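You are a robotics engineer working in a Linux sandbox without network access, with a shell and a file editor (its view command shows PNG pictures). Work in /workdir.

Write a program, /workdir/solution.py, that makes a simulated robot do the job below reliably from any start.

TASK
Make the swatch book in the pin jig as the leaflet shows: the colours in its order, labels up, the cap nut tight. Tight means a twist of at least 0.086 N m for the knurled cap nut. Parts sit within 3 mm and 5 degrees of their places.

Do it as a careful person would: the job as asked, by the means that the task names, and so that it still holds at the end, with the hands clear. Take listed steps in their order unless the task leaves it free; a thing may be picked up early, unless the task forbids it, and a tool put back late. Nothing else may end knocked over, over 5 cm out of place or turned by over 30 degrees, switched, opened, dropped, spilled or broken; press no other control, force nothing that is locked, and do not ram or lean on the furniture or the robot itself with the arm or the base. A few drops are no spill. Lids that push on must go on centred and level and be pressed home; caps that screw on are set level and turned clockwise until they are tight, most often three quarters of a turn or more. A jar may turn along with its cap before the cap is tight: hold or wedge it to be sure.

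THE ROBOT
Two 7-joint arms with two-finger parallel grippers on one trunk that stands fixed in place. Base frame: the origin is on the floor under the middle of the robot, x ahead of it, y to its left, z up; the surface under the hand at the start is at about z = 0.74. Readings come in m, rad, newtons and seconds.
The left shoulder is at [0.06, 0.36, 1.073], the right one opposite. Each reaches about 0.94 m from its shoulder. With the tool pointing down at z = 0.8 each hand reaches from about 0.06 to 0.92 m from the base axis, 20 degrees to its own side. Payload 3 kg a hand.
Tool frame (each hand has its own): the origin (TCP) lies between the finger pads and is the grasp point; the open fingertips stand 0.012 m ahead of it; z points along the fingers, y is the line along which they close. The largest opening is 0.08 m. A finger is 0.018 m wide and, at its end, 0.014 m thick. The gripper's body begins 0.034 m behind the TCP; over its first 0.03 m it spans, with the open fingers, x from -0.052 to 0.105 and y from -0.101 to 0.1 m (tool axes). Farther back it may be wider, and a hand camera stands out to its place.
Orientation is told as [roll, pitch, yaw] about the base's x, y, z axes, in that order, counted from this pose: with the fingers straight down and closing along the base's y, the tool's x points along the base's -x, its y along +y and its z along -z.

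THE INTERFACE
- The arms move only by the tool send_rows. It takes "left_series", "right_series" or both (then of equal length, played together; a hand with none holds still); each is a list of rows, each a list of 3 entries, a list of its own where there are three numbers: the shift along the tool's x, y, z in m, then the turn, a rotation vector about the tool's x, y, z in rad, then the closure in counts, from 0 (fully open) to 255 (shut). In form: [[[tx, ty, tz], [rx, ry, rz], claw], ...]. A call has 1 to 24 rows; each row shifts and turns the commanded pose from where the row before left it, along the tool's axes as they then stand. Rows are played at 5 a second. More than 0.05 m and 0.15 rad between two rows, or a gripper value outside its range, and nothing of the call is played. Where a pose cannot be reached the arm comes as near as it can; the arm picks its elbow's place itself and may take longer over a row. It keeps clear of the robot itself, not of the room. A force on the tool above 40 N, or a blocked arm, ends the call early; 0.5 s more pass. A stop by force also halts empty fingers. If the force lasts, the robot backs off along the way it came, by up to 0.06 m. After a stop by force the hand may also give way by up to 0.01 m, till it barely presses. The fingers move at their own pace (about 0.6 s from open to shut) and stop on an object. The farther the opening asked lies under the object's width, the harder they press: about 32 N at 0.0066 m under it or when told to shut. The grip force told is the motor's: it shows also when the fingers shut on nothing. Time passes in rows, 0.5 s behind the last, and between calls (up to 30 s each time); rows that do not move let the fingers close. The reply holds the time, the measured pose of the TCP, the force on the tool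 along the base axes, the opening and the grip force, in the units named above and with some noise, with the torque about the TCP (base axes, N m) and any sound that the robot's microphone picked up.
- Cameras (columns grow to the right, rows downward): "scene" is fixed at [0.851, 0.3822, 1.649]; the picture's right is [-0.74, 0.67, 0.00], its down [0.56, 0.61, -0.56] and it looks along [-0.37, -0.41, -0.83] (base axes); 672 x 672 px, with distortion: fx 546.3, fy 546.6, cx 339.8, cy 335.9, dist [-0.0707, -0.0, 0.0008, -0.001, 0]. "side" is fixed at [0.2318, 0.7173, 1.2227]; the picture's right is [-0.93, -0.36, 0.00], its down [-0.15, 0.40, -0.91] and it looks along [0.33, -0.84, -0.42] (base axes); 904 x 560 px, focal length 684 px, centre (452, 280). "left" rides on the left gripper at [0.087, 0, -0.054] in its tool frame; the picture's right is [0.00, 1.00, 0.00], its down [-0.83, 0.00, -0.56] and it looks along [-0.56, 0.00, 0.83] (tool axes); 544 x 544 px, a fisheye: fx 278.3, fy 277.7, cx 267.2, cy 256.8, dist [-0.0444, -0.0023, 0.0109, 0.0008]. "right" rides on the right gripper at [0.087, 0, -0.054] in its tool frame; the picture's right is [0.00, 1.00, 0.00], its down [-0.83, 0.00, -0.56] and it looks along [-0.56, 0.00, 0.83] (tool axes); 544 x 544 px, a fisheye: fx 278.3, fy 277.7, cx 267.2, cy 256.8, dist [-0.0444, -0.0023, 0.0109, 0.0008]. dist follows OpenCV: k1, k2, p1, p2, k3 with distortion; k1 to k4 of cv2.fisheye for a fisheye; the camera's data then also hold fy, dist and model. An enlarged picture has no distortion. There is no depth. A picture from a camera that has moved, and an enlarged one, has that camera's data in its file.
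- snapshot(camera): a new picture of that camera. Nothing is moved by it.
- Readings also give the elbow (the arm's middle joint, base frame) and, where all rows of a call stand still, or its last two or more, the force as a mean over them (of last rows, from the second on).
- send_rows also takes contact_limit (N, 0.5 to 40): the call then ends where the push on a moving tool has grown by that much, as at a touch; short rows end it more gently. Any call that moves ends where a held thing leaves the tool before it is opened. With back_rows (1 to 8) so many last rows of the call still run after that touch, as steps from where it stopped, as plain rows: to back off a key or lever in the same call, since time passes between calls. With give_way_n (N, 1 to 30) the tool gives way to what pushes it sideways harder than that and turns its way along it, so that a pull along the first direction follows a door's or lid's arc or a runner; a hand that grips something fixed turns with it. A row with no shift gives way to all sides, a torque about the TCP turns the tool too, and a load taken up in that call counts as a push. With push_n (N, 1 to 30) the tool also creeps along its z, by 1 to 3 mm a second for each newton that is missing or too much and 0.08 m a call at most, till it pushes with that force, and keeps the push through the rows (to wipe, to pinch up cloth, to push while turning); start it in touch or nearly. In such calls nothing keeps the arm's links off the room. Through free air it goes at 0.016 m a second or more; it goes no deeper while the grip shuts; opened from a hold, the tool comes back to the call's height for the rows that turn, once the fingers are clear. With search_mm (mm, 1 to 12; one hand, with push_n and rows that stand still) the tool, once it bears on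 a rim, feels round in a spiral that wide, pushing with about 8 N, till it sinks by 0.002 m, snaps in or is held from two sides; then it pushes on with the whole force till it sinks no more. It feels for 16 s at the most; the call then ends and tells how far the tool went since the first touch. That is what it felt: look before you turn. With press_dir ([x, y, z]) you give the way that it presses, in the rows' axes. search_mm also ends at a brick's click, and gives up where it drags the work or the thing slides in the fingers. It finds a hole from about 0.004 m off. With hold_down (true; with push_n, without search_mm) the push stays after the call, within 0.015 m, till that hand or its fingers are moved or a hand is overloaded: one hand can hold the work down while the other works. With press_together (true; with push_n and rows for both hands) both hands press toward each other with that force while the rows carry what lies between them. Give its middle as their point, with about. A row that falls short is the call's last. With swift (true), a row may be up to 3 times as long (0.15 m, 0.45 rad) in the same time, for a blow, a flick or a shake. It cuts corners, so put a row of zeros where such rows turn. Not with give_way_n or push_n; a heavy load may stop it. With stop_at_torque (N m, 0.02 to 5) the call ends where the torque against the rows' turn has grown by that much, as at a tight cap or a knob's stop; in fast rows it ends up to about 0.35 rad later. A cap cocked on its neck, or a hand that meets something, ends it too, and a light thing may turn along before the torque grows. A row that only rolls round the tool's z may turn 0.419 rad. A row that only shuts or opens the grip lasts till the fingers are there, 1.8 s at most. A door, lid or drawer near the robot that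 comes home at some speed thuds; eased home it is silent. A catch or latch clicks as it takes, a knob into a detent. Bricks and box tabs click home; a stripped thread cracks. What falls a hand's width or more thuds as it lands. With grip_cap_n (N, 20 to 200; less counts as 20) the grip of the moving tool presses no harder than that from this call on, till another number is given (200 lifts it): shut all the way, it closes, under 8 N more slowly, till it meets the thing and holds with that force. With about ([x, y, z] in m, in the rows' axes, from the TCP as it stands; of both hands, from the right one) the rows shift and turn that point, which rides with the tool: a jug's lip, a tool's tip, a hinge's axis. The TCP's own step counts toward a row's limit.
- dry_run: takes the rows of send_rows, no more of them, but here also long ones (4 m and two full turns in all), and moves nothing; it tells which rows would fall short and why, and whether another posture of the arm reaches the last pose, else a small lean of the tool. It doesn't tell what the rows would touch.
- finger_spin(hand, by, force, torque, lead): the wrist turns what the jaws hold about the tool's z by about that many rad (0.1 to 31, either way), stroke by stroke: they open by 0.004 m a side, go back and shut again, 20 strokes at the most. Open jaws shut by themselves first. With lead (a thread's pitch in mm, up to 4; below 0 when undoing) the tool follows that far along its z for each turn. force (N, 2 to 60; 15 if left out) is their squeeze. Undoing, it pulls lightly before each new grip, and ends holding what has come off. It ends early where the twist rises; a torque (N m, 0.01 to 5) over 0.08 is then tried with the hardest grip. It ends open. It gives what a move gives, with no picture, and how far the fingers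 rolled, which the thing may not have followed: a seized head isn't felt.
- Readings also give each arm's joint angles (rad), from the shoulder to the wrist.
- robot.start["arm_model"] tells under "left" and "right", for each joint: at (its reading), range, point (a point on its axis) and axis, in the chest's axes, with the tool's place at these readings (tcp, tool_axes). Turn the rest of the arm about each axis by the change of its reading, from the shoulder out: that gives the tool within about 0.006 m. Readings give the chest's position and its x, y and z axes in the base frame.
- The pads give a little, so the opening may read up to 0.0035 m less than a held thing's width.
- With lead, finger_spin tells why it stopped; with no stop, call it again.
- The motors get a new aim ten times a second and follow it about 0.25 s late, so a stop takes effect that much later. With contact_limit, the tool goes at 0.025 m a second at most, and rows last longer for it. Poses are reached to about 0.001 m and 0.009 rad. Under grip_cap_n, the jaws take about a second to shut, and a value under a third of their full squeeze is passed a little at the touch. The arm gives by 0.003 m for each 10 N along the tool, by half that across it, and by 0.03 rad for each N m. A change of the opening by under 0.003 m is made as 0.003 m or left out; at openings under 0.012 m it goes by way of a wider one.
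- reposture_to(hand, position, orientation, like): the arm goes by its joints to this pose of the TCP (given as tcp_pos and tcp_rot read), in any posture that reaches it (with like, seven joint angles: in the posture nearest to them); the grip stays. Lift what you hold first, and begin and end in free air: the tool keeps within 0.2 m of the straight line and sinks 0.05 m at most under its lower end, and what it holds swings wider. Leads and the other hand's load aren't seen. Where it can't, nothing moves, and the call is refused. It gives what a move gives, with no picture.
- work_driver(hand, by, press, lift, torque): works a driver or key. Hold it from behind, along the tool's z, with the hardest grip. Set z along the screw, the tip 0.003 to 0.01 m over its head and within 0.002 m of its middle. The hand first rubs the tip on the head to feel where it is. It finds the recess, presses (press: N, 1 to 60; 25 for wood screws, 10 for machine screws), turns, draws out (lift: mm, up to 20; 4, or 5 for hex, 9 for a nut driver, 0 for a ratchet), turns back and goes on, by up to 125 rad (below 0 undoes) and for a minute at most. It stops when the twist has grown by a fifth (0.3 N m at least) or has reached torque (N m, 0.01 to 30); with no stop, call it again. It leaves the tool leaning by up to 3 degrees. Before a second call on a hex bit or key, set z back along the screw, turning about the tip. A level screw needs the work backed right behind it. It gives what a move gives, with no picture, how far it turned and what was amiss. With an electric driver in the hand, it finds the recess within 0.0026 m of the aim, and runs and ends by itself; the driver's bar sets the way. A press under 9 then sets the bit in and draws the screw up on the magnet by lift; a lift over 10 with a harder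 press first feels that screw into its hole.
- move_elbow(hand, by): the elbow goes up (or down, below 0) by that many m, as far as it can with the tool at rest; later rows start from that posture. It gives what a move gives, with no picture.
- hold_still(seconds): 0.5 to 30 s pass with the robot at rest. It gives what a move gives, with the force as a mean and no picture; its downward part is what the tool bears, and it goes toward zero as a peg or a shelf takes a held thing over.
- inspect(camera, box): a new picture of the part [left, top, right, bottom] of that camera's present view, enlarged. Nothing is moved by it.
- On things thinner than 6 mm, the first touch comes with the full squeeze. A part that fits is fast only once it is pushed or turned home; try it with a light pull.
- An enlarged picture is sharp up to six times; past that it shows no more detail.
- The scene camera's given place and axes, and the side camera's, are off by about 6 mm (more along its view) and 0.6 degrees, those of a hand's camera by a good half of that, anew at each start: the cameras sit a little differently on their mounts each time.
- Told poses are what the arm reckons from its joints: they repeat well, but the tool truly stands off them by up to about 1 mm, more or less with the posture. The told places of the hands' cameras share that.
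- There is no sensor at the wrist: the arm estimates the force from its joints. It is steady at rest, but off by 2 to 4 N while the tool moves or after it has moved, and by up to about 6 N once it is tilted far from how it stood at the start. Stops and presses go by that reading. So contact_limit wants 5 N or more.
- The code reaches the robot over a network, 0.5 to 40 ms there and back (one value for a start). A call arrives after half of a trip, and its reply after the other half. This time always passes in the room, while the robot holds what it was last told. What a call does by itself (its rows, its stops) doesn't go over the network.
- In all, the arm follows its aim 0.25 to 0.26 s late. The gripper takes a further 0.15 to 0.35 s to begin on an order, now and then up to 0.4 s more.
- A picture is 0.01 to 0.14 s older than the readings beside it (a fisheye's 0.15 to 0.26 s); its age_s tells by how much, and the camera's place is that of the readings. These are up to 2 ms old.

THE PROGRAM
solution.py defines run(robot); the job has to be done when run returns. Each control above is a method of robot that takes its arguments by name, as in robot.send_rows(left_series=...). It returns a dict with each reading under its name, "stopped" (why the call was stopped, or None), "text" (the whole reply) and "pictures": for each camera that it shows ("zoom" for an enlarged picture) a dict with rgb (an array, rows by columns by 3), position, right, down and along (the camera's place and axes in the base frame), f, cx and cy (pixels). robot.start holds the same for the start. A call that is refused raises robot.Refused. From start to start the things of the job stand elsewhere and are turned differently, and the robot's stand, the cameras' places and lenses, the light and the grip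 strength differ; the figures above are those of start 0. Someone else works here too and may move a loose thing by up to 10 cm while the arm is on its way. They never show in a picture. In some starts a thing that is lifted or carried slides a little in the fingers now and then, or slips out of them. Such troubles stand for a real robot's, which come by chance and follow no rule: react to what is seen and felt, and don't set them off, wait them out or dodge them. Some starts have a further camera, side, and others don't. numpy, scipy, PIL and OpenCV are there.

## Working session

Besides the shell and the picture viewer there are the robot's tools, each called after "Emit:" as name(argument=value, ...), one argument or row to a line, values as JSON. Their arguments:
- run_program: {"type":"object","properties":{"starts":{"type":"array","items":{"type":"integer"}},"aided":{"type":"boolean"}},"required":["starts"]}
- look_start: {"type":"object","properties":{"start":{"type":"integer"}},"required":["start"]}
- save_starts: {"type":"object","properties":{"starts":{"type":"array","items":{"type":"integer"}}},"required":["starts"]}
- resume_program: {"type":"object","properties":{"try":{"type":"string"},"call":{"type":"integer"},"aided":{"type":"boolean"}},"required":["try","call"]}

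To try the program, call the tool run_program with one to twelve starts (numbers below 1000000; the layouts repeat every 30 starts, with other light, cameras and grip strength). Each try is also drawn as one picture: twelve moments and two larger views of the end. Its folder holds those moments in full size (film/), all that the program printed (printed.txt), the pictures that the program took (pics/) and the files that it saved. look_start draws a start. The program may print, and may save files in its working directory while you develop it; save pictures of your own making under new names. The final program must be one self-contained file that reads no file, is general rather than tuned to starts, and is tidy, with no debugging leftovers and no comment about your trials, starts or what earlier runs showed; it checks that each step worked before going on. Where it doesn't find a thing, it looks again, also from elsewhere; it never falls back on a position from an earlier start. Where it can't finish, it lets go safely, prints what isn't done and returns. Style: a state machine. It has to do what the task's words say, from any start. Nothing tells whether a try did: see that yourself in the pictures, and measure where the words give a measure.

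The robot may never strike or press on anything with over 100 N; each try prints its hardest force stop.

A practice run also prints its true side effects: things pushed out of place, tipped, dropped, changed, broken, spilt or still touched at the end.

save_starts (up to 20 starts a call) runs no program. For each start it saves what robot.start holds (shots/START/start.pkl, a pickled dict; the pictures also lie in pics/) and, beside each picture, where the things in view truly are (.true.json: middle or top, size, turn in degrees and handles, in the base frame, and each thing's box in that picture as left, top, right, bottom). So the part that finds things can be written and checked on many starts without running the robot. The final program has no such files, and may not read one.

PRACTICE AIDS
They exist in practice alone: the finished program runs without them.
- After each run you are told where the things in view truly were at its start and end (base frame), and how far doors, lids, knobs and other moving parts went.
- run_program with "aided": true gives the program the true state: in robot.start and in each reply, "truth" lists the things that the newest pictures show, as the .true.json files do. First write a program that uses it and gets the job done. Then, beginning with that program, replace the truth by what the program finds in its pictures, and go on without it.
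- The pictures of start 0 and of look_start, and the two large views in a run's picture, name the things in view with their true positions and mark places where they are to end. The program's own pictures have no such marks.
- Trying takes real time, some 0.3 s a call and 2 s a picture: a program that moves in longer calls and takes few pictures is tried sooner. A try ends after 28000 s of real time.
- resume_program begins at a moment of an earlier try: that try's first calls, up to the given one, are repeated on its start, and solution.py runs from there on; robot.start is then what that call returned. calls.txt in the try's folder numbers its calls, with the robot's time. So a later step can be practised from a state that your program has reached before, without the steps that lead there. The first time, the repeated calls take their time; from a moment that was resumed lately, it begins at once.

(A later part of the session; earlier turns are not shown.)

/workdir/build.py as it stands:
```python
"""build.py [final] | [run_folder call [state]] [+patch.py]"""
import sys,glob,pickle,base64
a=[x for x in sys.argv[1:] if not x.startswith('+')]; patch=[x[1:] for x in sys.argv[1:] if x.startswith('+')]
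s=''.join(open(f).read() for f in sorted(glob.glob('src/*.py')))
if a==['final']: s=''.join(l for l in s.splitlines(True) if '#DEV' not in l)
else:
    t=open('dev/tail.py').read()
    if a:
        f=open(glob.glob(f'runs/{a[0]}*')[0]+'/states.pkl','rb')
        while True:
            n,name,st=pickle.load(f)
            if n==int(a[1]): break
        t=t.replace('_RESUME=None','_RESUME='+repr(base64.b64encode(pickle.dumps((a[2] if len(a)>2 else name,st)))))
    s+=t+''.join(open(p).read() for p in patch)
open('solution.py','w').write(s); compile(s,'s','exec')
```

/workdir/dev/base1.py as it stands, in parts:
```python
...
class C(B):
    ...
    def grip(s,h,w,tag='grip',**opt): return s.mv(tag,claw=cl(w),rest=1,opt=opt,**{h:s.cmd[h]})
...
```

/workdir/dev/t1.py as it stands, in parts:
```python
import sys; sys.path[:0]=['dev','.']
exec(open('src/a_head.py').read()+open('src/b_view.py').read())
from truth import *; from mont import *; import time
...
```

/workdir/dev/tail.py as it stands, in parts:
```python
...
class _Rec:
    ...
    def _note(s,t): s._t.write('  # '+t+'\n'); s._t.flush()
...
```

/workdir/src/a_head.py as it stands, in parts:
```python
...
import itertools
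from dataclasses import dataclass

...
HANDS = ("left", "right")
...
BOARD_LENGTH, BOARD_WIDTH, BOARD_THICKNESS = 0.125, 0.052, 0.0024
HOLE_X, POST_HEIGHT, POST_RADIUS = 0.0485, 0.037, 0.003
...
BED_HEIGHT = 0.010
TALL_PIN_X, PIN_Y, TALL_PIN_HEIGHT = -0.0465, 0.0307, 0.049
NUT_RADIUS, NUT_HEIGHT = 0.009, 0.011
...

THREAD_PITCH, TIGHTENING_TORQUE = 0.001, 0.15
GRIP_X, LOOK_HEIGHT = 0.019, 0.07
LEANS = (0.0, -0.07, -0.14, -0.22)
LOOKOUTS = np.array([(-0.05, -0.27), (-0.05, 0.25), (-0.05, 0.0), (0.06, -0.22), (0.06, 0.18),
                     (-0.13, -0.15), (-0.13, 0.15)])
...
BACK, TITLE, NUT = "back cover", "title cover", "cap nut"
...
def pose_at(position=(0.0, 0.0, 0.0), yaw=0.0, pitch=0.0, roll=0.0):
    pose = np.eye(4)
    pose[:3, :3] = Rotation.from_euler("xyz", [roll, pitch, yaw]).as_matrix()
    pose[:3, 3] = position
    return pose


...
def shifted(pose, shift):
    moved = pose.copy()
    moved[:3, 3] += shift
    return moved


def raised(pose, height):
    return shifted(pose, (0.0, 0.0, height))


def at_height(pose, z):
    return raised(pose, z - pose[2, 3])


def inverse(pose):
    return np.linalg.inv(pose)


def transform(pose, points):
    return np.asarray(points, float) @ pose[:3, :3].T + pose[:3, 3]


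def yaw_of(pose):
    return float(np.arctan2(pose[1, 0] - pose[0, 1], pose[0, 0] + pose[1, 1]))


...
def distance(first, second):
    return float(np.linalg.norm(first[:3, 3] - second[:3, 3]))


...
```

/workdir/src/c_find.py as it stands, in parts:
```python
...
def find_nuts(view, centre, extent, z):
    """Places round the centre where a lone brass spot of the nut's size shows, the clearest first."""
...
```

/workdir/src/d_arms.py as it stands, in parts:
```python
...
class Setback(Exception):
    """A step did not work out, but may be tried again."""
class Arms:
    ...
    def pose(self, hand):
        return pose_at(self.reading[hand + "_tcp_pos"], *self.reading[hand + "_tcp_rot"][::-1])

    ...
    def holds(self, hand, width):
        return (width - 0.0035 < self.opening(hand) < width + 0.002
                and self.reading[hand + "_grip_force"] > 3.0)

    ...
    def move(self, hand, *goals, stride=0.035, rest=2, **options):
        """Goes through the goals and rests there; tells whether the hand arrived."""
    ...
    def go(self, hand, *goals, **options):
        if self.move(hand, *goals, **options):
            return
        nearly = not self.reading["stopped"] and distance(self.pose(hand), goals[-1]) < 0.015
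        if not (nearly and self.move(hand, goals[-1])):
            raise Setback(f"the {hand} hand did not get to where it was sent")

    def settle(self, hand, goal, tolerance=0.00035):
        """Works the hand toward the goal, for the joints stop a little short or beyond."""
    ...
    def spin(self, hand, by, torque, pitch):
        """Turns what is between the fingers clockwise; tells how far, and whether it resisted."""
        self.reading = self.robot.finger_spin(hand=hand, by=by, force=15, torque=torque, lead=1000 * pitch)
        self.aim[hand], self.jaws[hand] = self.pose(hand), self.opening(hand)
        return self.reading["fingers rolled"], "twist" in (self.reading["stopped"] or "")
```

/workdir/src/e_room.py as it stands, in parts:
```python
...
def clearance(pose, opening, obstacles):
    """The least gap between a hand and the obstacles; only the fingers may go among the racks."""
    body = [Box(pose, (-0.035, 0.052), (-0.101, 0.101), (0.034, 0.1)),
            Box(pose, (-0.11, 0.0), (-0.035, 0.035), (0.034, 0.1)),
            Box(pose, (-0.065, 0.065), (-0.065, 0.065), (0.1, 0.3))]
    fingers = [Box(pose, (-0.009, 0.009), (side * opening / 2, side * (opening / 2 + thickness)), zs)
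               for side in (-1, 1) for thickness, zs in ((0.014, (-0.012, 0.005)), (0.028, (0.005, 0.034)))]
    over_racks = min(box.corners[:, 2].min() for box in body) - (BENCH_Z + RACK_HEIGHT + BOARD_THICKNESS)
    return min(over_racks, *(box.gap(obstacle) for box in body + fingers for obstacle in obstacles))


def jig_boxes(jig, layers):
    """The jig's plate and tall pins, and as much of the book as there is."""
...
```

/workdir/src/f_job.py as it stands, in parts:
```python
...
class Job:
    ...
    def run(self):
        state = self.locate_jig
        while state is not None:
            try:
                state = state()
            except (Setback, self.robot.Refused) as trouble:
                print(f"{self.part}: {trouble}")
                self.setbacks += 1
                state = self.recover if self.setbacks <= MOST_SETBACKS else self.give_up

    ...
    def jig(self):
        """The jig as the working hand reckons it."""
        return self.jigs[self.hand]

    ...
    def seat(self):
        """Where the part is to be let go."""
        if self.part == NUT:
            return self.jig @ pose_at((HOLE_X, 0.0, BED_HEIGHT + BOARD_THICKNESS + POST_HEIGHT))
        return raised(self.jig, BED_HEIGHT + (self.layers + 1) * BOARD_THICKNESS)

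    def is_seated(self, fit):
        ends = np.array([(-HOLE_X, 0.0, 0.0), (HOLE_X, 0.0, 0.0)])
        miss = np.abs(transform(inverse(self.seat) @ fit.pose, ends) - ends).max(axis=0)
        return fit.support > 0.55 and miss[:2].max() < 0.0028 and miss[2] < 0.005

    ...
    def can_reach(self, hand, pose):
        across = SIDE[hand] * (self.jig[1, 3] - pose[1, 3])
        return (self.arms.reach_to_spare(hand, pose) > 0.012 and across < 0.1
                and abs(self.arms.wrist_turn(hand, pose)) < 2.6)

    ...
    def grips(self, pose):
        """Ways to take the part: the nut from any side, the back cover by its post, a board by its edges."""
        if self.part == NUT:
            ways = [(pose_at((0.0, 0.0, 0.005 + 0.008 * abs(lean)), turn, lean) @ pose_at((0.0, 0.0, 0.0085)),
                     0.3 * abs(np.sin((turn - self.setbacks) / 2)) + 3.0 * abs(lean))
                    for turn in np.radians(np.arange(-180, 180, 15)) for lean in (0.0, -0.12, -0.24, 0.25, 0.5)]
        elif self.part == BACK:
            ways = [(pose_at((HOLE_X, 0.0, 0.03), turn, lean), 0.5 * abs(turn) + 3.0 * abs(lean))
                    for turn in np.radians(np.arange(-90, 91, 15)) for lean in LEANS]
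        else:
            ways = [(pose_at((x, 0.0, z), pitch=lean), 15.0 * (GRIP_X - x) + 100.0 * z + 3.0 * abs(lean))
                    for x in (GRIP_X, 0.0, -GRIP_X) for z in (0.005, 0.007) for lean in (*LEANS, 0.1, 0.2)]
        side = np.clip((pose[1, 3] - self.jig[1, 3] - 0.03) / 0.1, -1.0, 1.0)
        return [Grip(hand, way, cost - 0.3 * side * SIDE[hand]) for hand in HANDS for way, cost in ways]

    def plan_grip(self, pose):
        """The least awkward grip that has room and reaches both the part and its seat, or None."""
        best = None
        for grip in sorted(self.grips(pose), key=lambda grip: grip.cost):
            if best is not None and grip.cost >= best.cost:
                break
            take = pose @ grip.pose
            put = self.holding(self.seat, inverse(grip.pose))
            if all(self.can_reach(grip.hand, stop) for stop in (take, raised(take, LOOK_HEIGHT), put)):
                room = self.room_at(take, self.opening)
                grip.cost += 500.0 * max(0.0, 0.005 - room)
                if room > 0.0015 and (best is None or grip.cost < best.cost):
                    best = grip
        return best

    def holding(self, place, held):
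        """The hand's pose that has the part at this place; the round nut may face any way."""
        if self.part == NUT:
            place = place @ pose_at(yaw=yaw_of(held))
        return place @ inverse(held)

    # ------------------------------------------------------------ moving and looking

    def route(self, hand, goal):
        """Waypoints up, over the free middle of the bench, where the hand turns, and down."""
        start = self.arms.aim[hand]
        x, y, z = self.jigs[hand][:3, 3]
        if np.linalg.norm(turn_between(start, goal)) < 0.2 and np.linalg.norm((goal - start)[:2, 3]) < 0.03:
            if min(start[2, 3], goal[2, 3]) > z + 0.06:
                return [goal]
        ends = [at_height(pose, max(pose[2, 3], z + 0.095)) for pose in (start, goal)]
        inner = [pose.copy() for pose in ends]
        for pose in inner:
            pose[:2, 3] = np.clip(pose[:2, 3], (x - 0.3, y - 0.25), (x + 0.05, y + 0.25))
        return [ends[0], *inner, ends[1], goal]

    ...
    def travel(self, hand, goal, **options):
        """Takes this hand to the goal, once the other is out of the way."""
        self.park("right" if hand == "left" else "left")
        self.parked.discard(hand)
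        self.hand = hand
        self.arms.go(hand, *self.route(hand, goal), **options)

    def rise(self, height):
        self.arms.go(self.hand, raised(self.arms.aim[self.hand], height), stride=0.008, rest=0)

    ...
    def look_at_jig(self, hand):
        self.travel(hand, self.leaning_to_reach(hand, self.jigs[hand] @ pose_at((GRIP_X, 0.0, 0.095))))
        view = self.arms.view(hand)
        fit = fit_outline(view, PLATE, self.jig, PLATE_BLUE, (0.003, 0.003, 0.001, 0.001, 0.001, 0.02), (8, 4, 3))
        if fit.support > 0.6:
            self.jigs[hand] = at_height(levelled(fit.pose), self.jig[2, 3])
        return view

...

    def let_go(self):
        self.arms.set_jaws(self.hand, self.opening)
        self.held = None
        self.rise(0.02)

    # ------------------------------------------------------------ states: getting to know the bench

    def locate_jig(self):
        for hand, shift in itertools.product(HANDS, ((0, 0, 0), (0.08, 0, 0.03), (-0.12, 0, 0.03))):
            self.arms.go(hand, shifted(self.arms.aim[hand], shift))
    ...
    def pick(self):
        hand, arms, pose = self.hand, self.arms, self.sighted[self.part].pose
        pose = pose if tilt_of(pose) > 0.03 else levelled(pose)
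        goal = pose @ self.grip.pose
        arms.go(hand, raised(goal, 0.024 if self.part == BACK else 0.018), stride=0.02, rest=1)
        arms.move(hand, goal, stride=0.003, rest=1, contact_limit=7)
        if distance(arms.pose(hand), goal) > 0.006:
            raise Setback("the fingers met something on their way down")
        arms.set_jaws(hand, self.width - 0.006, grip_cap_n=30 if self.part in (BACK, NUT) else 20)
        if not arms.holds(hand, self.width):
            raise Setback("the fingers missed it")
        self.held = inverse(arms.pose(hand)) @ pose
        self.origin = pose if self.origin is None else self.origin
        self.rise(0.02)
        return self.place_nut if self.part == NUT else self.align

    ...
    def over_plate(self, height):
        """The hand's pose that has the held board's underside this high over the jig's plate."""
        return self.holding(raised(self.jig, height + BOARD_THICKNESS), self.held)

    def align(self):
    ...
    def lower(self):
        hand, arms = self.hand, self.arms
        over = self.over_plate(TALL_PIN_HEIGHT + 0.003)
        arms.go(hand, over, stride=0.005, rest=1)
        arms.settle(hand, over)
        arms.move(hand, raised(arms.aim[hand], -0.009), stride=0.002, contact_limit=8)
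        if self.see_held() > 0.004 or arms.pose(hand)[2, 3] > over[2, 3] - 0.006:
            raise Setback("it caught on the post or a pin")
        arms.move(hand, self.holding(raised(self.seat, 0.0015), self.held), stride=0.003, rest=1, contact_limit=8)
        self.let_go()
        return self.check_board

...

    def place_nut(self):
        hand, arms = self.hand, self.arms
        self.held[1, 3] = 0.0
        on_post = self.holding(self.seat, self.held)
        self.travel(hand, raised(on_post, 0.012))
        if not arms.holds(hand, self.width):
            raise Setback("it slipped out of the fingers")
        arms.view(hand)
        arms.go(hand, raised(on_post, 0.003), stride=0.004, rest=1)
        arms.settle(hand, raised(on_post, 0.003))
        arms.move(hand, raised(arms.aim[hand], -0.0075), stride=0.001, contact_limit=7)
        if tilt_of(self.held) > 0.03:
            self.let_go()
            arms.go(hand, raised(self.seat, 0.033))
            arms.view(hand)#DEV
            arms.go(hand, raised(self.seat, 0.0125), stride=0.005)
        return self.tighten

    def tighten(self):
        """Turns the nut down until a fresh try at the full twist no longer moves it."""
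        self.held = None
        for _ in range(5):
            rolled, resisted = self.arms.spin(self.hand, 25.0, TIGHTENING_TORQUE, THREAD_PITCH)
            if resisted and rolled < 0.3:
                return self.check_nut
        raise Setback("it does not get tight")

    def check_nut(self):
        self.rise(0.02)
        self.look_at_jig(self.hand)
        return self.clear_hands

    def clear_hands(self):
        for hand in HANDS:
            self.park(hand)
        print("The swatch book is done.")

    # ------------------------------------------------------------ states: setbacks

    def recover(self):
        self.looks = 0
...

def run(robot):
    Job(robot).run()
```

```bash
cd /workdir && python - <<'E'
def sub(f,old,new,end=None):
    s=open(f).read()
    if end is not None:
        i=s.index(old); j=s.index(end,i); s=s[:i]+new+s[j:]
    else:
        assert s.count(old)==1,(old,s.count(old)); s=s.replace(old,new)
    open(f,'w').write(s)
open('dev/ed.py','w').write('''def sub(f,old,new,end=None):
    import glob
    f=glob.glob('src/'+f+'*')[0]; s=open(f).read()
    assert s.count(old)==1,(old,s.count(old))
    if end is not None:
        i=s.index(old); j=s.index(end,i); s=s[:i]+new+s[j:]
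    else: s=s.replace(old,new)
    open(f,'w').write(s)
''')
J='src/f_job.py'
sub('src/a_head.py','THREAD_PITCH, TIGHTENING_TORQUE = 0.001, 0.15','THREAD_PITCH, SNUG_TORQUE, TIGHT_TORQUES = 0.001, 0.07, (0.15, 0.13, 0.11)')
sub('src/a_head.py','LEANS = (0.0, -0.07, -0.14, -0.22)','LEANS = (0.0, -0.07, -0.14, -0.22)\nNUT_LEANS = (0.0, -0.1, -0.2, -0.3, -0.38, 0.15, 0.3, 0.45)')
sub('src/e_room.py','(-0.035, 0.035), (0.034, 0.1))','(-0.035, 0.035), (0.048, 0.1))')
sub(J,'< 2.6)','< 2.72)')
sub(J,'for lean in (0.0, -0.12, -0.24, 0.25, 0.5)]','for lean in NUT_LEANS]')
sub(J,'put = self.holding(self.seat, inverse(grip.pose))','put = self.holding(self.seat, inverse(grip.pose), grip.hand)')
sub(J,'    def holding(self','''    def holding(self, place, held, hand):
        """The hand's pose that has the part at this place; the round nut may face any way."""
        if self.part != NUT:
            return place @ inverse(held)
        poses = [place @ pose_at(yaw=yaw_of(held) + turn) @ inverse(held) for turn in (0.0, np.pi / 2)]
        return next((pose for pose in poses if self.can_reach(hand, pose)), poses[0])

''','    # ------------------------------------------------------------ moving')
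s=open(J).read().replace(', self.held)\n',', self.held, self.hand)\n').replace('0.0015), self.held), stride','0.0015), self.held, hand), stride'); open(J,'w').write(s)
sub(J,'        ends = [at_height(pose, max(pose[2, 3], z + 0.095)) for pose in (start, goal)]\n','''        depth = 0.03 if self.held is None else BOARD_THICKNESS - self.held[2, 3]
        ends = [at_height(pose, max(pose[2, 3], z + TALL_PIN_HEIGHT + 0.017 + depth)) for pose in (start, goal)]
''')
sub(J,'if distance(arms.pose(hand), goal) > 0.006:','if distance(arms.pose(hand), goal) > (0.004 if self.part == NUT else 0.008):')
sub(J,'    def place_nut(self):','''    def place_nut(self):
        """Sets the nut on the post's tip and lets go, so that it settles level on the thread."""
        hand, arms = self.hand, self.arms
        self.held[1, 3] = 0.0
        on_post = self.holding(raised(self.seat, self.thread_left), self.held, hand)
        self.travel(hand, raised(on_post, 0.012))
        arms.go(hand, raised(on_post, 0.003), stride=0.004, rest=1)
        arms.settle(hand, raised(on_post, 0.003))
        if not arms.holds(hand, self.width):
            raise Setback("it slipped out of the fingers")
        arms.move(hand, raised(arms.aim[hand], -0.0075), stride=0.001, contact_limit=7)
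        self.let_go()
        return self.screw_down

    def screw_down(self):
        hand, arms = self.hand, self.arms
        height = self.nut_height()
        if height is None:
            raise Setback("it is not on the post")
        arms.jaws[hand] = self.opening
        self.travel(hand, raised(self.seat, 0.04))
        arms.go(hand, raised(self.seat, np.clip(height, 0.0, self.thread_left) + NUT_GRIP_HEIGHT),
                stride=0.005, grip_cap_n=200)
        if not any(arms.spin(hand, 15.0, SNUG_TORQUE, THREAD_PITCH) for _ in range(3)):
            raise Setback("it does not come down on the title cover")
        return self.tighten

    def tighten(self):
        """Twists the nut until the wrist feels the torque; a weak grip slips, and has to do with less."""
        hand, arms = self.hand, self.arms
        round_nut = raised(self.seat, NUT_GRIP_HEIGHT) @ pose_at(yaw=1.2)
        for torque in TIGHT_TORQUES:
            arms.go(hand, round_nut, stride=0.005)
            arms.settle(hand, round_nut)
            if arms.spin(hand, 2.5, torque, 0.0):
                return self.check_nut
        raise Setback("it does not get tight")

    def check_nut(self):
        self.rise(0.02)
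        height = self.nut_height()
        if height is None or height > 0.003:
            raise Setback("it is not screwed home")
        self.todo.pop(0)
        return self.finish

    def finish(self):
        """Leaves with the hands empty and clear, whether the book is done or not."""
        steps = [self.put_back] if self.held is not None else []
        for step in [*steps, *(partial(self.park, hand) for hand in HANDS)]:
            with suppress(Setback, self.robot.Refused):
                step()
        print("Not done: " + ", ".join(self.todo) if self.todo else "The swatch book is done.")

    # ------------------------------------------------------------ states: setbacks

    def recover(self):
        self.looks = 0
        if "leaflet" not in self.obstacles:
            return self.locate_jig
        if self.held is not None and self.arms.holds(self.hand, self.width):
            return self.carry if self.setbacks % 2 else self.put_back
        self.let_go()
        return self.screw_down if self.part == NUT and self.nut_height() is not None else self.search

    def put_back(self):
        goal = self.origin @ inverse(self.held)
        self.travel(self.hand, raised(goal, 0.02))
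        self.arms.move(self.hand, goal, stride=0.002, rest=1, contact_limit=7)
        self.let_go()
        self.sighted[self.part].pose = self.origin
        return self.approach


''','def run(robot)')
sub(J,'else self.give_up','else self.finish')
sub(J,'''        self.rise(0.02)
        return self.place_nut if self.part == NUT else self.align
''','''        self.rise(0.02)
        return self.carry

    def carry(self):
        return self.place_nut if self.part == NUT else self.align
''')
sub(J,'''        """Where the part is to be let go."""''','''        """Where the part is to end; the nut's frame lies in its lower face."""
        if self.part == NUT:
            return self.jig @ pose_at((HOLE_X, 0.0, BED_HEIGHT + self.layers * BOARD_THICKNESS))
        return raised(self.jig, BED_HEIGHT + (self.layers + 1) * BOARD_THICKNESS)

    @property
    def thread_left(self):
        """How far the post stands out of the book."""
        return POST_HEIGHT - (self.layers - 1) * BOARD_THICKNESS

''','    def is_seated')
sub(J,'    def let_go(self):','''    def nut_height(self):
        """How far over the title cover the nut sits on the post; None if it is not on it."""
        view = self.look_at_jig(self.hand)
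        camera, home = view.pose[:3, 3], transform(self.seat, (0.0, 0.0, NUT_HEIGHT / 2))
        for place in find_nuts(view, home, 0.04, home[2]):
            at_post = camera + (place - camera) * (home - camera)[0] / (place - camera)[0] - home
            self.robot._note(f"at_post {at_post * 1000}")#DEV
            if abs(at_post[1]) < 0.003 and -0.004 < at_post[2] < self.thread_left + 0.004:
                return at_post[2]
        return None

    def let_go(self):''')
sub('src/d_arms.py','''tells how far, and whether it resisted."""''','''tells whether the twist rose to the torque."""''')
sub('src/d_arms.py','''        return self.reading["fingers rolled"], "twist" in (self.reading["stopped"] or "")''','''        why = self.reading["stopped"] or ""
        if "nothing" in why:
            raise Setback("the fingers lost it")
        return "twist" in why''')
sub('src/a_head.py','GRIP_X, LOOK_HEIGHT = 0.019, 0.07','GRIP_X, NUT_GRIP_HEIGHT, LOOK_HEIGHT = 0.019, 0.0137, 0.07')
sub('src/a_head.py','from dataclasses import dataclass','from contextlib import suppress\nfrom dataclasses import dataclass\nfrom functools import partial')
E
grep -n "self.held, self.hand" src/f_job.py; python dev/t5.py | sed 's/ bac:/ b:/' | cut -c1-200; python build.py
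```

```text
345:        return self.holding(raised(self.jig, height + BOARD_THICKNESS), self.held, self.hand)
0 ow 
1 b:l,x48,z30,p-13,r38 gre:l,x0,z5,r39 pur:l,x19,z5,p-4,r36 blu:r,x0,z5,r9 tea:l,x0,z5,r22 yel:l,x19,z5,p-4,r14 ora:NONE whi:l,x19,z5,p-4,r9 cap:r,x-0,z14,p-6,y-90,r8 
2 b:l,x48,z30,y15,r8 tea:l,x19,z5,p-4,r7 ow cap:r,x-0,z14,p-6,y-90,r10 
3 tea:l,x19,z5,r4 ow 
4 b:l,x48,z30,y15,r6 tea:l,x-19,z5,r12 ow tit:r,x0,z7,p-8,r5 cap:r,x-0,z15,p-11,y75,r9 
5 blu:r,x0,z5,p-4,r6 tea:l,x0,z7,p-8,r5 ow 
6 ow 
7 blu:r,x-19,z7,p-8,r6 ow 
8 blu:r,x0,z5,r6 ow cap:r,x0,z14,r4 
9 ow cap:r,x-0,z16,p-17,y90,r10 
10 b:l,x48,z30,y15,r26 blu:r,x-19,z5,r11 tea:l,x0,z5,r17 ora:NONE 
11 tea:l,x-19,z5,r14 cap:r,x-0,z14,p-6,y-90,r8 
12 b:l,x48,z30,y-15,r32 blu:r,x19,z5,p-4,r6 ow cap:r,x0,z14,y-75,r12 
13 ow cap:r,x-4,z16,p26,y-165,r5 
14 ow cap:r,x0,z16,p17,y-90,r5 
15 blu:r,x0,z5,r17 ow cap:r,x-0,z14,p-6,y90,r14 
16 b:r,x48,z30,y-15,r22 tea:l,x0,z5,r5 yel:l,x-19,z7,p-13,r5 cap:r,x-0,z15,p-11,y-90,r6 
17 ow cap:r,x-0,z16,p-17,y-90,r8 
18 blu:r,x0,z5,r17 ow 
19 ow 
20 blu:r,x0,z5,r19 ow 
21 blu:r,x0,z7,p-13,r6 ow 
22 gre:l,x19,z5,p-8,r34 pur:l,x19,z5,p-8,r34 blu:r,x-19,z5,p-4,r6 tea:l,x0,z7,p-13,r5 yel:l,x0,z5,r18 ora:l,x0,z5,r13 whi:NONE cap:r,x-0,z14,p-6,y-90,r4 
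23 b:l,x48,z30,p-4,r27 ow 
24 b:r,x48,z30,y-15,r66 blu:r,x0,z5,r12 ow 
25 tea:l,x0,z5,r7 ora:l,x0,z5,r5 whi:NONE 
26 cap:r,x-0,z16,p-17,y-90,r12 
27 blu:r,x19,z5,r5 tea:l,x-19,z5,r12 ora:l,x19,z5,r4 whi:l,x19,z5,r3 cap:r,x-0,z14,p-6,y-90,r6 
28 ow cap:r,x-0,z15,p-11,y-90,r11 
29 gre:l,x19,z5,p-8,r34 pur:l,x19,z5,p-8,r34 blu:r,x-19,z5,r8 tea:l,x-19,z5,r14 yel:l,x0,z5,r4 ora:l,x0,z5,r22 whi:l,x0,z5,r20 cap:r,x-0,z14,p-6,y-90,r17 
0.45466184616088867
```

```bash
cd /workdir && python - <<'E'
import sys; sys.path.insert(0,'dev')
from ed import sub
sub('f','    def room_at(','''    def inward(self, pose):
        """The nearest pose over the free middle of the bench."""
        reach = pose[:2, 3] - self.jig[:2, 3]
        return shifted(pose, (*(np.clip(reach, (-0.3, -0.25), (0.05, 0.25)) - reach), 0.0))

    def room_at(self, pose, opening):
        """The least clearance of a hand on its way out and down to this pose."""
        boxes = [*self.obstacles.values(), *jig_boxes(self.jig, self.layers)]
        above = raised(pose, LOOK_HEIGHT)
        return min(clearance(stop, opening, boxes) for stop in (pose, above, (above + self.inward(above)) / 2))

''','    def grips')
sub('f','''        inner = [pose.copy() for pose in ends]''','''        return [ends[0], *map(self.inward, ends), ends[1], goal]

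''','    def park')
sub('f','''        x, y, z = self.jigs[hand][:3, 3]
        if np''','''        z = self.jig[2, 3]
        if np''')
E
python dev/t5.py | grep -E "^(13|14|17|22|9|26) " | sed 's/.*cap/cap/'; python build.py
```

```text
cap:r,x-0,z16,p-17,y90,r10 
cap:r,x-4,z16,p26,y-165,r5 
cap:r,x0,z16,p17,y-90,r5 
cap:r,x-0,z16,p-17,y-90,r8 
cap:r,x-0,z14,p-6,y-90,r4 
cap:r,x-0,z16,p-17,y-90,r12 
```

Emit:
run_program(
  starts=[43,44,47,52,39,46,59,51],
)

```text
start 43: the program ran to its end; ended at 488 s after 333 calls; force stops 0; side effects: none; picture: runs/018_start43/film.png
truly, at the start (base frame, m): back cover middle [0.548, -0.374, 0.776], turned -90.0 degrees; sample board middle [0.56, 0.151, 0.755], turned -84.0 degrees; sample board middle [0.545, -0.405, 0.755], turned -88.0 degrees; sample board middle [0.701, -0.401, 0.755], turned -90.0 degrees; sample board middle [0.715, 0.168, 0.755], turned -83.0 degrees; sample board middle [0.541, -0.241, 0.755], turned -89.0 degrees; sample board middle [0.569, 0.07, 0.755], turned -84.0 degrees; sample board middle [0.699, -0.319, 0.755], turned -87.0 degrees; sample board middle [0.724, 0.087, 0.755], turned -85.0 degrees; sample board middle [0.551, 0.233, 0.755], turned -83.0 degrees; sample board middle [0.543, -0.322, 0.755], turned -89.0 degrees; sample board middle [0.706, 0.25, 0.755], turned -85.0 degrees; title cover middle [0.697, -0.237, 0.755], turned -88.0 degrees; knurled cap nut middle [0.908, -0.323, 0.746], turned -65.0 degrees; stitcher flywheel middle [0.64, -0.588, 1.195], turned to -0.0 degrees (shut 0.0, open 360.0); drying rack middle [0.638, 0.16, 0.747], turned -84.0 degrees
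truly, at the end (base frame, m): back cover middle [0.678, -0.07, 0.777], turned -90.0 degrees; sample board middle [0.678, -0.07, 0.762], turned -90.0 degrees; sample board middle [0.679, -0.07, 0.764], turned -90.0 degrees; sample board middle [0.678, -0.07, 0.766], turned -90.0 degrees; sample board middle [0.679, -0.07, 0.769], turned -90.0 degrees; sample board middle [0.678, -0.07, 0.771], turned -89.0 degrees; sample board middle [0.679, -0.07, 0.774], turned -90.0 degrees; sample board middle [0.679, -0.069, 0.776], turned -89.0 degrees; sample board middle [0.678, -0.07, 0.778], turned -89.0 degrees; sample board middle [0.679, -0.07, 0.781], turned -89.0 degrees; sample board middle [0.678, -0.07, 0.783], turned -90.0 degrees; sample board middle [0.678, -0.07, 0.786], turned -90.0 degrees; title cover middle [0.678, -0.07, 0.788], turned -90.0 degrees; knurled cap nut middle [0.908, -0.323, 0.746], turned -65.0 degrees; punched section middle [0.545, 0.38, 0.829], turned -90.0 degrees; back board middle [0.607, 0.38, 0.829], turned -90.0 degrees
truly, parts that move: stitcher flywheel turns from 0 (shut) to 360 (open) degrees: -0 at the start, -0 to -0 on the way, -0 at the end
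cap nut: there is no room to grip it
cap nut: there is no room to grip it
cap nut: there is no room to grip it
cap nut: there is no room to grip it
Not done: cap nut

start 44: the program ran to its end; ended at 652 s after 323 calls; force stops 0; side effects: none; picture: runs/018_start44/film.png
truly, at the start (base frame, m): back cover middle [0.539, -0.461, 0.776], turned -34.0 degrees; sample board middle [0.486, 0.129, 0.755], turned -94.0 degrees; sample board middle [0.455, -0.418, 0.755], turned -99.0 degrees; sample board middle [0.609, -0.444, 0.755], turned -101.0 degrees; sample board middle [0.642, 0.118, 0.755], turned -93.0 degrees; sample board middle [0.482, -0.256, 0.755], turned -100.0 degrees; sample board middle [0.48, 0.048, 0.755], turned -95.0 degrees; sample board middle [0.623, -0.363, 0.755], turned -98.0 degrees; sample board middle [0.636, 0.037, 0.755], turned -95.0 degrees; sample board middle [0.492, 0.211, 0.755], turned -94.0 degrees; sample board middle [0.469, -0.337, 0.755], turned -99.0 degrees; sample board middle [0.647, 0.2, 0.755], turned -95.0 degrees; title cover middle [0.636, -0.282, 0.755], turned -100.0 degrees; knurled cap nut middle [0.572, -0.182, 0.746], turned 140.0 degrees; drying rack middle [0.546, -0.35, 0.747], turned -100.0 degrees; drying rack middle [0.564, 0.124, 0.747], turned -94.0 degrees
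truly, at the end (base frame, m): back cover middle [0.578, -0.12, 0.777], turned -90.0 degrees; sample board middle [0.579, -0.12, 0.762], turned -90.0 degrees; sample board middle [0.578, -0.12, 0.764], turned -90.0 degrees; sample board middle [0.579, -0.121, 0.767], turned -90.0 degrees; sample board middle [0.579, -0.121, 0.769], turned -90.0 degrees; sample board middle [0.578, -0.12, 0.772], turned -90.0 degrees; sample board middle [0.578, -0.12, 0.774], turned -90.0 degrees; sample board middle [0.578, -0.12, 0.776], turned -90.0 degrees; sample board middle [0.578, -0.12, 0.779], turned -90.0 degrees; sample board middle [0.578, -0.12, 0.781], turned -90.0 degrees; sample board middle [0.578, -0.12, 0.784], turned -90.0 degrees; sample board middle [0.578, -0.12, 0.786], turned -90.0 degrees; title cover middle [0.578, -0.12, 0.789], turned -90.0 degrees; knurled cap nut middle [0.627, -0.12, 0.796], turned -51.0 degrees; punched section middle [0.445, 0.33, 0.829], turned -90.0 degrees; back board middle [0.507, 0.33, 0.829], turned -90.0 degrees
truly, parts that move: stitcher driver slides from 0 (shut) to 28 (open) mm: -0 at the start, -0 to -0 on the way, -0 at the end
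The swatch book is done.

start 47: the program ran to its end; ended at 523 s after 370 calls; force stops 0; side effects: none; picture: runs/018_start47/film.png
truly, at the start (base frame, m): back cover middle [0.535, 0.166, 0.776], turned -30.0 degrees; sample board middle [0.396, 0.156, 0.755], turned -95.0 degrees; sample board middle [0.39, -0.368, 0.755], turned -95.0 degrees; sample board middle [0.545, -0.384, 0.755], turned -97.0 degrees; sample board middle [0.551, 0.143, 0.755], turned -94.0 degrees; sample board middle [0.407, -0.205, 0.755], turned -96.0 degrees; sample board middle [0.389, 0.074, 0.755], turned -95.0 degrees; sample board middle [0.554, -0.302, 0.755], turned -95.0 degrees; sample board middle [0.545, 0.062, 0.755], turned -96.0 degrees; sample board middle [0.403, 0.238, 0.755], turned -94.0 degrees; sample board middle [0.399, -0.286, 0.755], turned -95.0 degrees; sample board middle [0.558, 0.225, 0.755], turned -96.0 degrees; title cover middle [0.562, -0.221, 0.755], turned -96.0 degrees; knurled cap nut middle [0.414, -0.486, 0.746], turned -37.0 degrees; drying rack middle [0.476, -0.294, 0.747], turned -96.0 degrees; punched section middle [0.581, 0.38, 0.829], turned -90.0 degrees
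truly, at the end (base frame, m): back cover middle [0.529, -0.07, 0.777], turned -90.0 degrees; sample board middle [0.529, -0.07, 0.762], turned -90.0 degrees; sample board middle [0.529, -0.069, 0.764], turned -89.0 degrees; sample board middle [0.529, -0.069, 0.766], turned -89.0 degrees; sample board middle [0.529, -0.07, 0.769], turned -89.0 degrees; sample board middle [0.529, -0.069, 0.771], turned -89.0 degrees; sample board middle [0.529, -0.069, 0.774], turned -89.0 degrees; sample board middle [0.529, -0.069, 0.776], turned -89.0 degrees; sample board middle [0.528, -0.069, 0.778], turned -90.0 degrees; sample board middle [0.529, -0.07, 0.781], turned -90.0 degrees; sample board middle [0.529, -0.07, 0.783], turned -90.0 degrees; sample board middle [0.529, -0.069, 0.786], turned -89.0 degrees; title cover middle [0.528, -0.069, 0.788], turned -90.0 degrees; knurled cap nut middle [0.551, -0.074, 0.795], turned 145.0 degrees; back board middle [0.457, 0.38, 0.829], turned -90.0 degrees; punched section middle [0.395, 0.38, 0.829], turned -90.0 degrees
cap nut: it is not on the post
cap nut: it was not found
cap nut: it was not found
cap nut: it was not found
Not done: cap nut

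start 52: the program ran to its end; ended at 650 s after 323 calls; force stops 0; side effects: none; picture: runs/018_start52/film.png
truly, at the start (base frame, m): back cover middle [0.608, -0.356, 0.776], turned -78.0 degrees; sample board middle [0.583, 0.071, 0.755], turned -80.0 degrees; sample board middle [0.572, -0.409, 0.755], turned -93.0 degrees; sample board middle [0.728, -0.42, 0.755], turned -95.0 degrees; sample board middle [0.737, 0.098, 0.755], turned -79.0 degrees; sample board middle [0.584, -0.246, 0.755], turned -94.0 degrees; sample board middle [0.597, -0.01, 0.755], turned -81.0 degrees; sample board middle [0.733, -0.339, 0.755], turned -93.0 degrees; sample board middle [0.751, 0.017, 0.755], turned -81.0 degrees; sample board middle [0.569, 0.152, 0.755], turned -80.0 degrees; sample board middle [0.578, -0.327, 0.755], turned -94.0 degrees; sample board middle [0.723, 0.178, 0.755], turned -81.0 degrees; title cover middle [0.739, -0.257, 0.755], turned -94.0 degrees; knurled cap nut middle [0.818, -0.506, 0.746], turned 75.0 degrees; stitcher flywheel middle [0.64, -0.638, 1.195], turned to -0.0 degrees (shut 0.0, open 360.0); drying rack middle [0.656, -0.333, 0.747], turned -94.0 degrees
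truly, at the end (base frame, m): back cover middle [0.677, -0.12, 0.777], turned -90.0 degrees; sample board middle [0.678, -0.12, 0.762], turned -90.0 degrees; sample board middle [0.678, -0.12, 0.764], turned -91.0 degrees; sample board middle [0.677, -0.12, 0.767], turned -91.0 degrees; sample board middle [0.677, -0.12, 0.769], turned -90.0 degrees; sample board middle [0.677, -0.121, 0.772], turned -91.0 degrees; sample board middle [0.678, -0.12, 0.774], turned -90.0 degrees; sample board middle [0.677, -0.12, 0.776], turned -90.0 degrees; sample board middle [0.677, -0.12, 0.779], turned -90.0 degrees; sample board middle [0.678, -0.121, 0.781], turned -91.0 degrees; sample board middle [0.677, -0.12, 0.784], turned -91.0 degrees; sample board middle [0.678, -0.12, 0.786], turned -91.0 degrees; title cover middle [0.678, -0.12, 0.789], turned -91.0 degrees; knurled cap nut middle [0.726, -0.12, 0.796], turned -115.0 degrees; punched section middle [0.545, 0.33, 0.829], turned -90.0 degrees; back board middle [0.607, 0.33, 0.829], turned -90.0 degrees
truly, parts that move: stitcher flywheel turns from 0 (shut) to 360 (open) degrees: -0 at the start, -0 to -0 on the way, -0 at the end
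The swatch book is done.

start 39: the program ran to its end; ended at 470 s after 331 calls; force stops 0; side effects: none; picture: runs/018_start39/film.png
truly, at the start (base frame, m): back cover middle [0.391, 0.125, 0.776], turned 103.0 degrees; sample board middle [0.416, 0.11, 0.755], turned -92.0 degrees; sample board middle [0.418, -0.432, 0.755], turned -82.0 degrees; sample board middle [0.573, -0.412, 0.755], turned -84.0 degrees; sample board middle [0.572, 0.104, 0.755], turned -91.0 degrees; sample board middle [0.397, -0.269, 0.755], turned -83.0 degrees; sample board middle [0.413, 0.028, 0.755], turned -93.0 degrees; sample board middle [0.562, -0.331, 0.755], turned -82.0 degrees; sample board middle [0.569, 0.022, 0.755], turned -93.0 degrees; sample board middle [0.42, 0.192, 0.755], turned -92.0 degrees; sample board middle [0.408, -0.351, 0.755], turned -82.0 degrees; sample board middle [0.575, 0.186, 0.755], turned -93.0 degrees; title cover middle [0.552, -0.249, 0.755], turned -83.0 degrees; knurled cap nut middle [0.705, -0.243, 0.746], turned -125.0 degrees; punched section middle [0.581, 0.33, 0.829], turned -90.0 degrees; punched section middle [0.519, 0.33, 0.829], turned -90.0 degrees
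truly, at the end (base frame, m): back cover middle [0.529, -0.12, 0.777], turned -89.0 degrees; sample board middle [0.529, -0.12, 0.762], turned -90.0 degrees; sample board middle [0.528, -0.119, 0.764], turned -90.0 degrees; sample board middle [0.529, -0.12, 0.766], turned -89.0 degrees; sample board middle [0.528, -0.119, 0.769], turned -90.0 degrees; sample board middle [0.529, -0.119, 0.771], turned -90.0 degrees; sample board middle [0.528, -0.119, 0.774], turned -89.0 degrees; sample board middle [0.528, -0.12, 0.776], turned -90.0 degrees; sample board middle [0.528, -0.12, 0.779], turned -90.0 degrees; sample board middle [0.528, -0.12, 0.787], turned -90.0 degrees; sample board middle [0.408, -0.351, 0.755], turned -82.0 degrees; sample board middle [0.575, 0.186, 0.755], turned -93.0 degrees; title cover middle [0.552, -0.249, 0.755], turned -83.0 degrees; knurled cap nut middle [0.705, -0.243, 0.746], turned -125.0 degrees; back board middle [0.457, 0.33, 0.829], turned -90.0 degrees; punched section middle [0.395, 0.33, 0.829], turned -90.0 degrees
truly, parts that move: stitcher flywheel turns from 0 (shut) to 360 (open) degrees: -0 at the start, -0 to -0 on the way, -0 at the end
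orange: it does not lie flat in the jig
orange: it does not stay where it was seen
orange: it does not stay where it was seen
orange: it does not stay where it was seen
Not done: orange, red, white, title cover, cap nut

start 46: the program ran to its end; ended at 656 s after 337 calls; force stops 0; side effects: none; picture: runs/018_start46/film.png
truly, at the start (base frame, m): back cover middle [0.449, -0.362, 0.776], turned 119.0 degrees; sample board middle [0.47, 0.118, 0.755], turned -90.0 degrees; sample board middle [0.452, -0.383, 0.755], turned -92.0 degrees; sample board middle [0.608, -0.389, 0.755], turned -94.0 degrees; sample board middle [0.626, 0.118, 0.755], turned -89.0 degrees; sample board middle [0.459, -0.219, 0.755], turned -93.0 degrees; sample board middle [0.47, 0.036, 0.755], turned -90.0 degrees; sample board middle [0.611, -0.308, 0.755], turned -91.0 degrees; sample board middle [0.626, 0.036, 0.755], turned -91.0 degrees; sample board middle [0.469, 0.2, 0.755], turned -89.0 degrees; sample board middle [0.455, -0.301, 0.755], turned -92.0 degrees; sample board middle [0.625, 0.2, 0.755], turned -91.0 degrees; title cover middle [0.615, -0.226, 0.755], turned -92.0 degrees; knurled cap nut middle [0.595, -0.475, 0.746], turned 26.0 degrees; stitcher flywheel middle [0.54, -0.588, 1.195], turned to -0.0 degrees (shut 0.0, open 360.0); stitcher driver middle [0.434, -0.686, 1.034], slid to -0.0 (shut 0.0, open 0.028)
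truly, at the end (base frame, m): back cover middle [0.578, -0.07, 0.777], turned -90.0 degrees; sample board middle [0.577, -0.07, 0.762], turned -90.0 degrees; sample board middle [0.578, -0.07, 0.764], turned -90.0 degrees; sample board middle [0.578, -0.07, 0.767], turned -90.0 degrees; sample board middle [0.577, -0.07, 0.769], turned -90.0 degrees; sample board middle [0.578, -0.07, 0.772], turned -90.0 degrees; sample board middle [0.578, -0.07, 0.774], turned -90.0 degrees; sample board middle [0.578, -0.07, 0.776], turned -89.0 degrees; sample board middle [0.578, -0.07, 0.779], turned -90.0 degrees; sample board middle [0.578, -0.07, 0.781], turned -90.0 degrees; sample board middle [0.578, -0.07, 0.784], turned -90.0 degrees; sample board middle [0.578, -0.07, 0.786], turned -90.0 degrees; title cover middle [0.578, -0.07, 0.789], turned -90.0 degrees; knurled cap nut middle [0.626, -0.07, 0.796], turned 178.0 degrees; punched section middle [0.445, 0.38, 0.829], turned -90.0 degrees; back board middle [0.507, 0.38, 0.829], turned -90.0 degrees
truly, parts that move: stitcher flywheel turns from 0 (shut) to 360 (open) degrees: -0 at the start, -0 to -0 on the way, -0 at the end; stitcher driver slides from 0 (shut) to 28 (open) mm: -0 at the start, -0 to -0 on the way, -0 at the end
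teal: the left hand did not get to where it was sent
white: the left hand did not get to where it was sent
The swatch book is done.

start 59: the program ran to its end; ended at 115 s after 64 calls; force stops 0; side effects: none; picture: runs/018_start59/film.png
truly, at the start (base frame, m): back cover middle [0.596, -0.319, 0.776], turned -33.0 degrees; sample board middle [0.577, 0.066, 0.755], turned -89.0 degrees; sample board middle [0.577, -0.399, 0.755], turned -92.0 degrees; sample board middle [0.732, -0.407, 0.755], turned -94.0 degrees; sample board middle [0.733, 0.07, 0.755], turned -88.0 degrees; sample board middle [0.586, -0.234, 0.755], turned -91.0 degrees; sample board middle [0.579, -0.016, 0.755], turned -89.0 degrees; sample board middle [0.737, -0.325, 0.755], turned -92.0 degrees; sample board middle [0.735, -0.012, 0.755], turned -90.0 degrees; sample board middle [0.575, 0.148, 0.755], turned -88.0 degrees; sample board middle [0.581, -0.317, 0.755], turned -92.0 degrees; sample board middle [0.731, 0.152, 0.755], turned -90.0 degrees; title cover middle [0.741, -0.243, 0.755], turned -93.0 degrees; knurled cap nut middle [0.602, -0.5, 0.746], turned -119.0 degrees; punched section middle [0.669, 0.33, 0.829], turned -90.0 degrees; back board middle [0.607, 0.33, 0.829], turned -90.0 degrees
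truly, at the end (base frame, m): back cover middle [0.596, -0.319, 0.776], turned -34.0 degrees; sample board middle [0.577, 0.066, 0.755], turned -89.0 degrees; sample board middle [0.577, -0.399, 0.755], turned -92.0 degrees; sample board middle [0.732, -0.407, 0.755], turned -94.0 degrees; sample board middle [0.733, 0.07, 0.755], turned -88.0 degrees; sample board middle [0.586, -0.234, 0.755], turned -91.0 degrees; sample board middle [0.579, -0.016, 0.755], turned -89.0 degrees; sample board middle [0.737, -0.325, 0.755], turned -92.0 degrees; sample board middle [0.735, -0.012, 0.755], turned -90.0 degrees; sample board middle [0.575, 0.148, 0.755], turned -88.0 degrees; sample board middle [0.581, -0.317, 0.755], turned -93.0 degrees; sample board middle [0.731, 0.152, 0.755], turned -90.0 degrees; title cover middle [0.741, -0.243, 0.755], turned -93.0 degrees; knurled cap nut middle [0.602, -0.5, 0.746], turned -119.0 degrees; punched section middle [0.545, 0.33, 0.829], turned -90.0 degrees; back board middle [0.607, 0.33, 0.829], turned -90.0 degrees
back cover: the right hand did not get to where it was sent
back cover: it does not show between the fingers
back cover: it does not show between the fingers
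back cover: it does not show between the fingers
Not done: back cover, grey, brown, pink, purple, blue, teal, green, yellow, orange, red, white, title cover, cap nut

start 51: the program ran to its end; ended at 683 s after 344 calls; force stops 0; side effects: none; picture: runs/018_start51/film.png
truly, at the start (base frame, m): back cover middle [0.718, 0.078, 0.776], turned 159.0 degrees; sample board middle [0.542, 0.17, 0.755], turned -100.0 degrees; sample board middle [0.53, -0.351, 0.755], turned -95.0 degrees; sample board middle [0.685, -0.366, 0.755], turned -97.0 degrees; sample board middle [0.696, 0.146, 0.755], turned -97.0 degrees; sample board middle [0.546, -0.188, 0.755], turned -96.0 degrees; sample board middle [0.528, 0.09, 0.755], turned -101.0 degrees; sample board middle [0.693, -0.285, 0.755], turned -94.0 degrees; sample board middle [0.681, 0.063, 0.755], turned -101.0 degrees; sample board middle [0.556, 0.251, 0.755], turned -100.0 degrees; sample board middle [0.538, -0.269, 0.755], turned -95.0 degrees; sample board middle [0.71, 0.224, 0.755], turned -101.0 degrees; title cover middle [0.701, -0.203, 0.755], turned -96.0 degrees; knurled cap nut middle [0.777, -0.356, 0.746], turned -175.0 degrees; drying rack middle [0.619, 0.157, 0.747], turned -100.0 degrees; punched section middle [0.619, 0.38, 0.829], turned -90.0 degrees
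truly, at the end (base frame, m): back cover middle [0.629, -0.071, 0.777], turned -90.0 degrees; sample board middle [0.629, -0.07, 0.762], turned -90.0 degrees; sample board middle [0.629, -0.071, 0.764], turned -90.0 degrees; sample board middle [0.628, -0.071, 0.767], turned -90.0 degrees; sample board middle [0.628, -0.071, 0.769], turned -90.0 degrees; sample board middle [0.628, -0.071, 0.772], turned -90.0 degrees; sample board middle [0.628, -0.071, 0.774], turned -90.0 degrees; sample board middle [0.628, -0.071, 0.776], turned -90.0 degrees; sample board middle [0.628, -0.071, 0.779], turned -90.0 degrees; sample board middle [0.628, -0.071, 0.781], turned -90.0 degrees; sample board middle [0.628, -0.071, 0.784], turned -90.0 degrees; sample board middle [0.628, -0.071, 0.786], turned -90.0 degrees; title cover middle [0.628, -0.071, 0.789], turned -90.0 degrees; knurled cap nut middle [0.677, -0.071, 0.796], turned -138.0 degrees; punched section middle [0.495, 0.38, 0.829], turned -90.0 degrees; back board middle [0.557, 0.38, 0.829], turned -90.0 degrees
purple: the left hand did not get to where it was sent
The swatch book is done.
```

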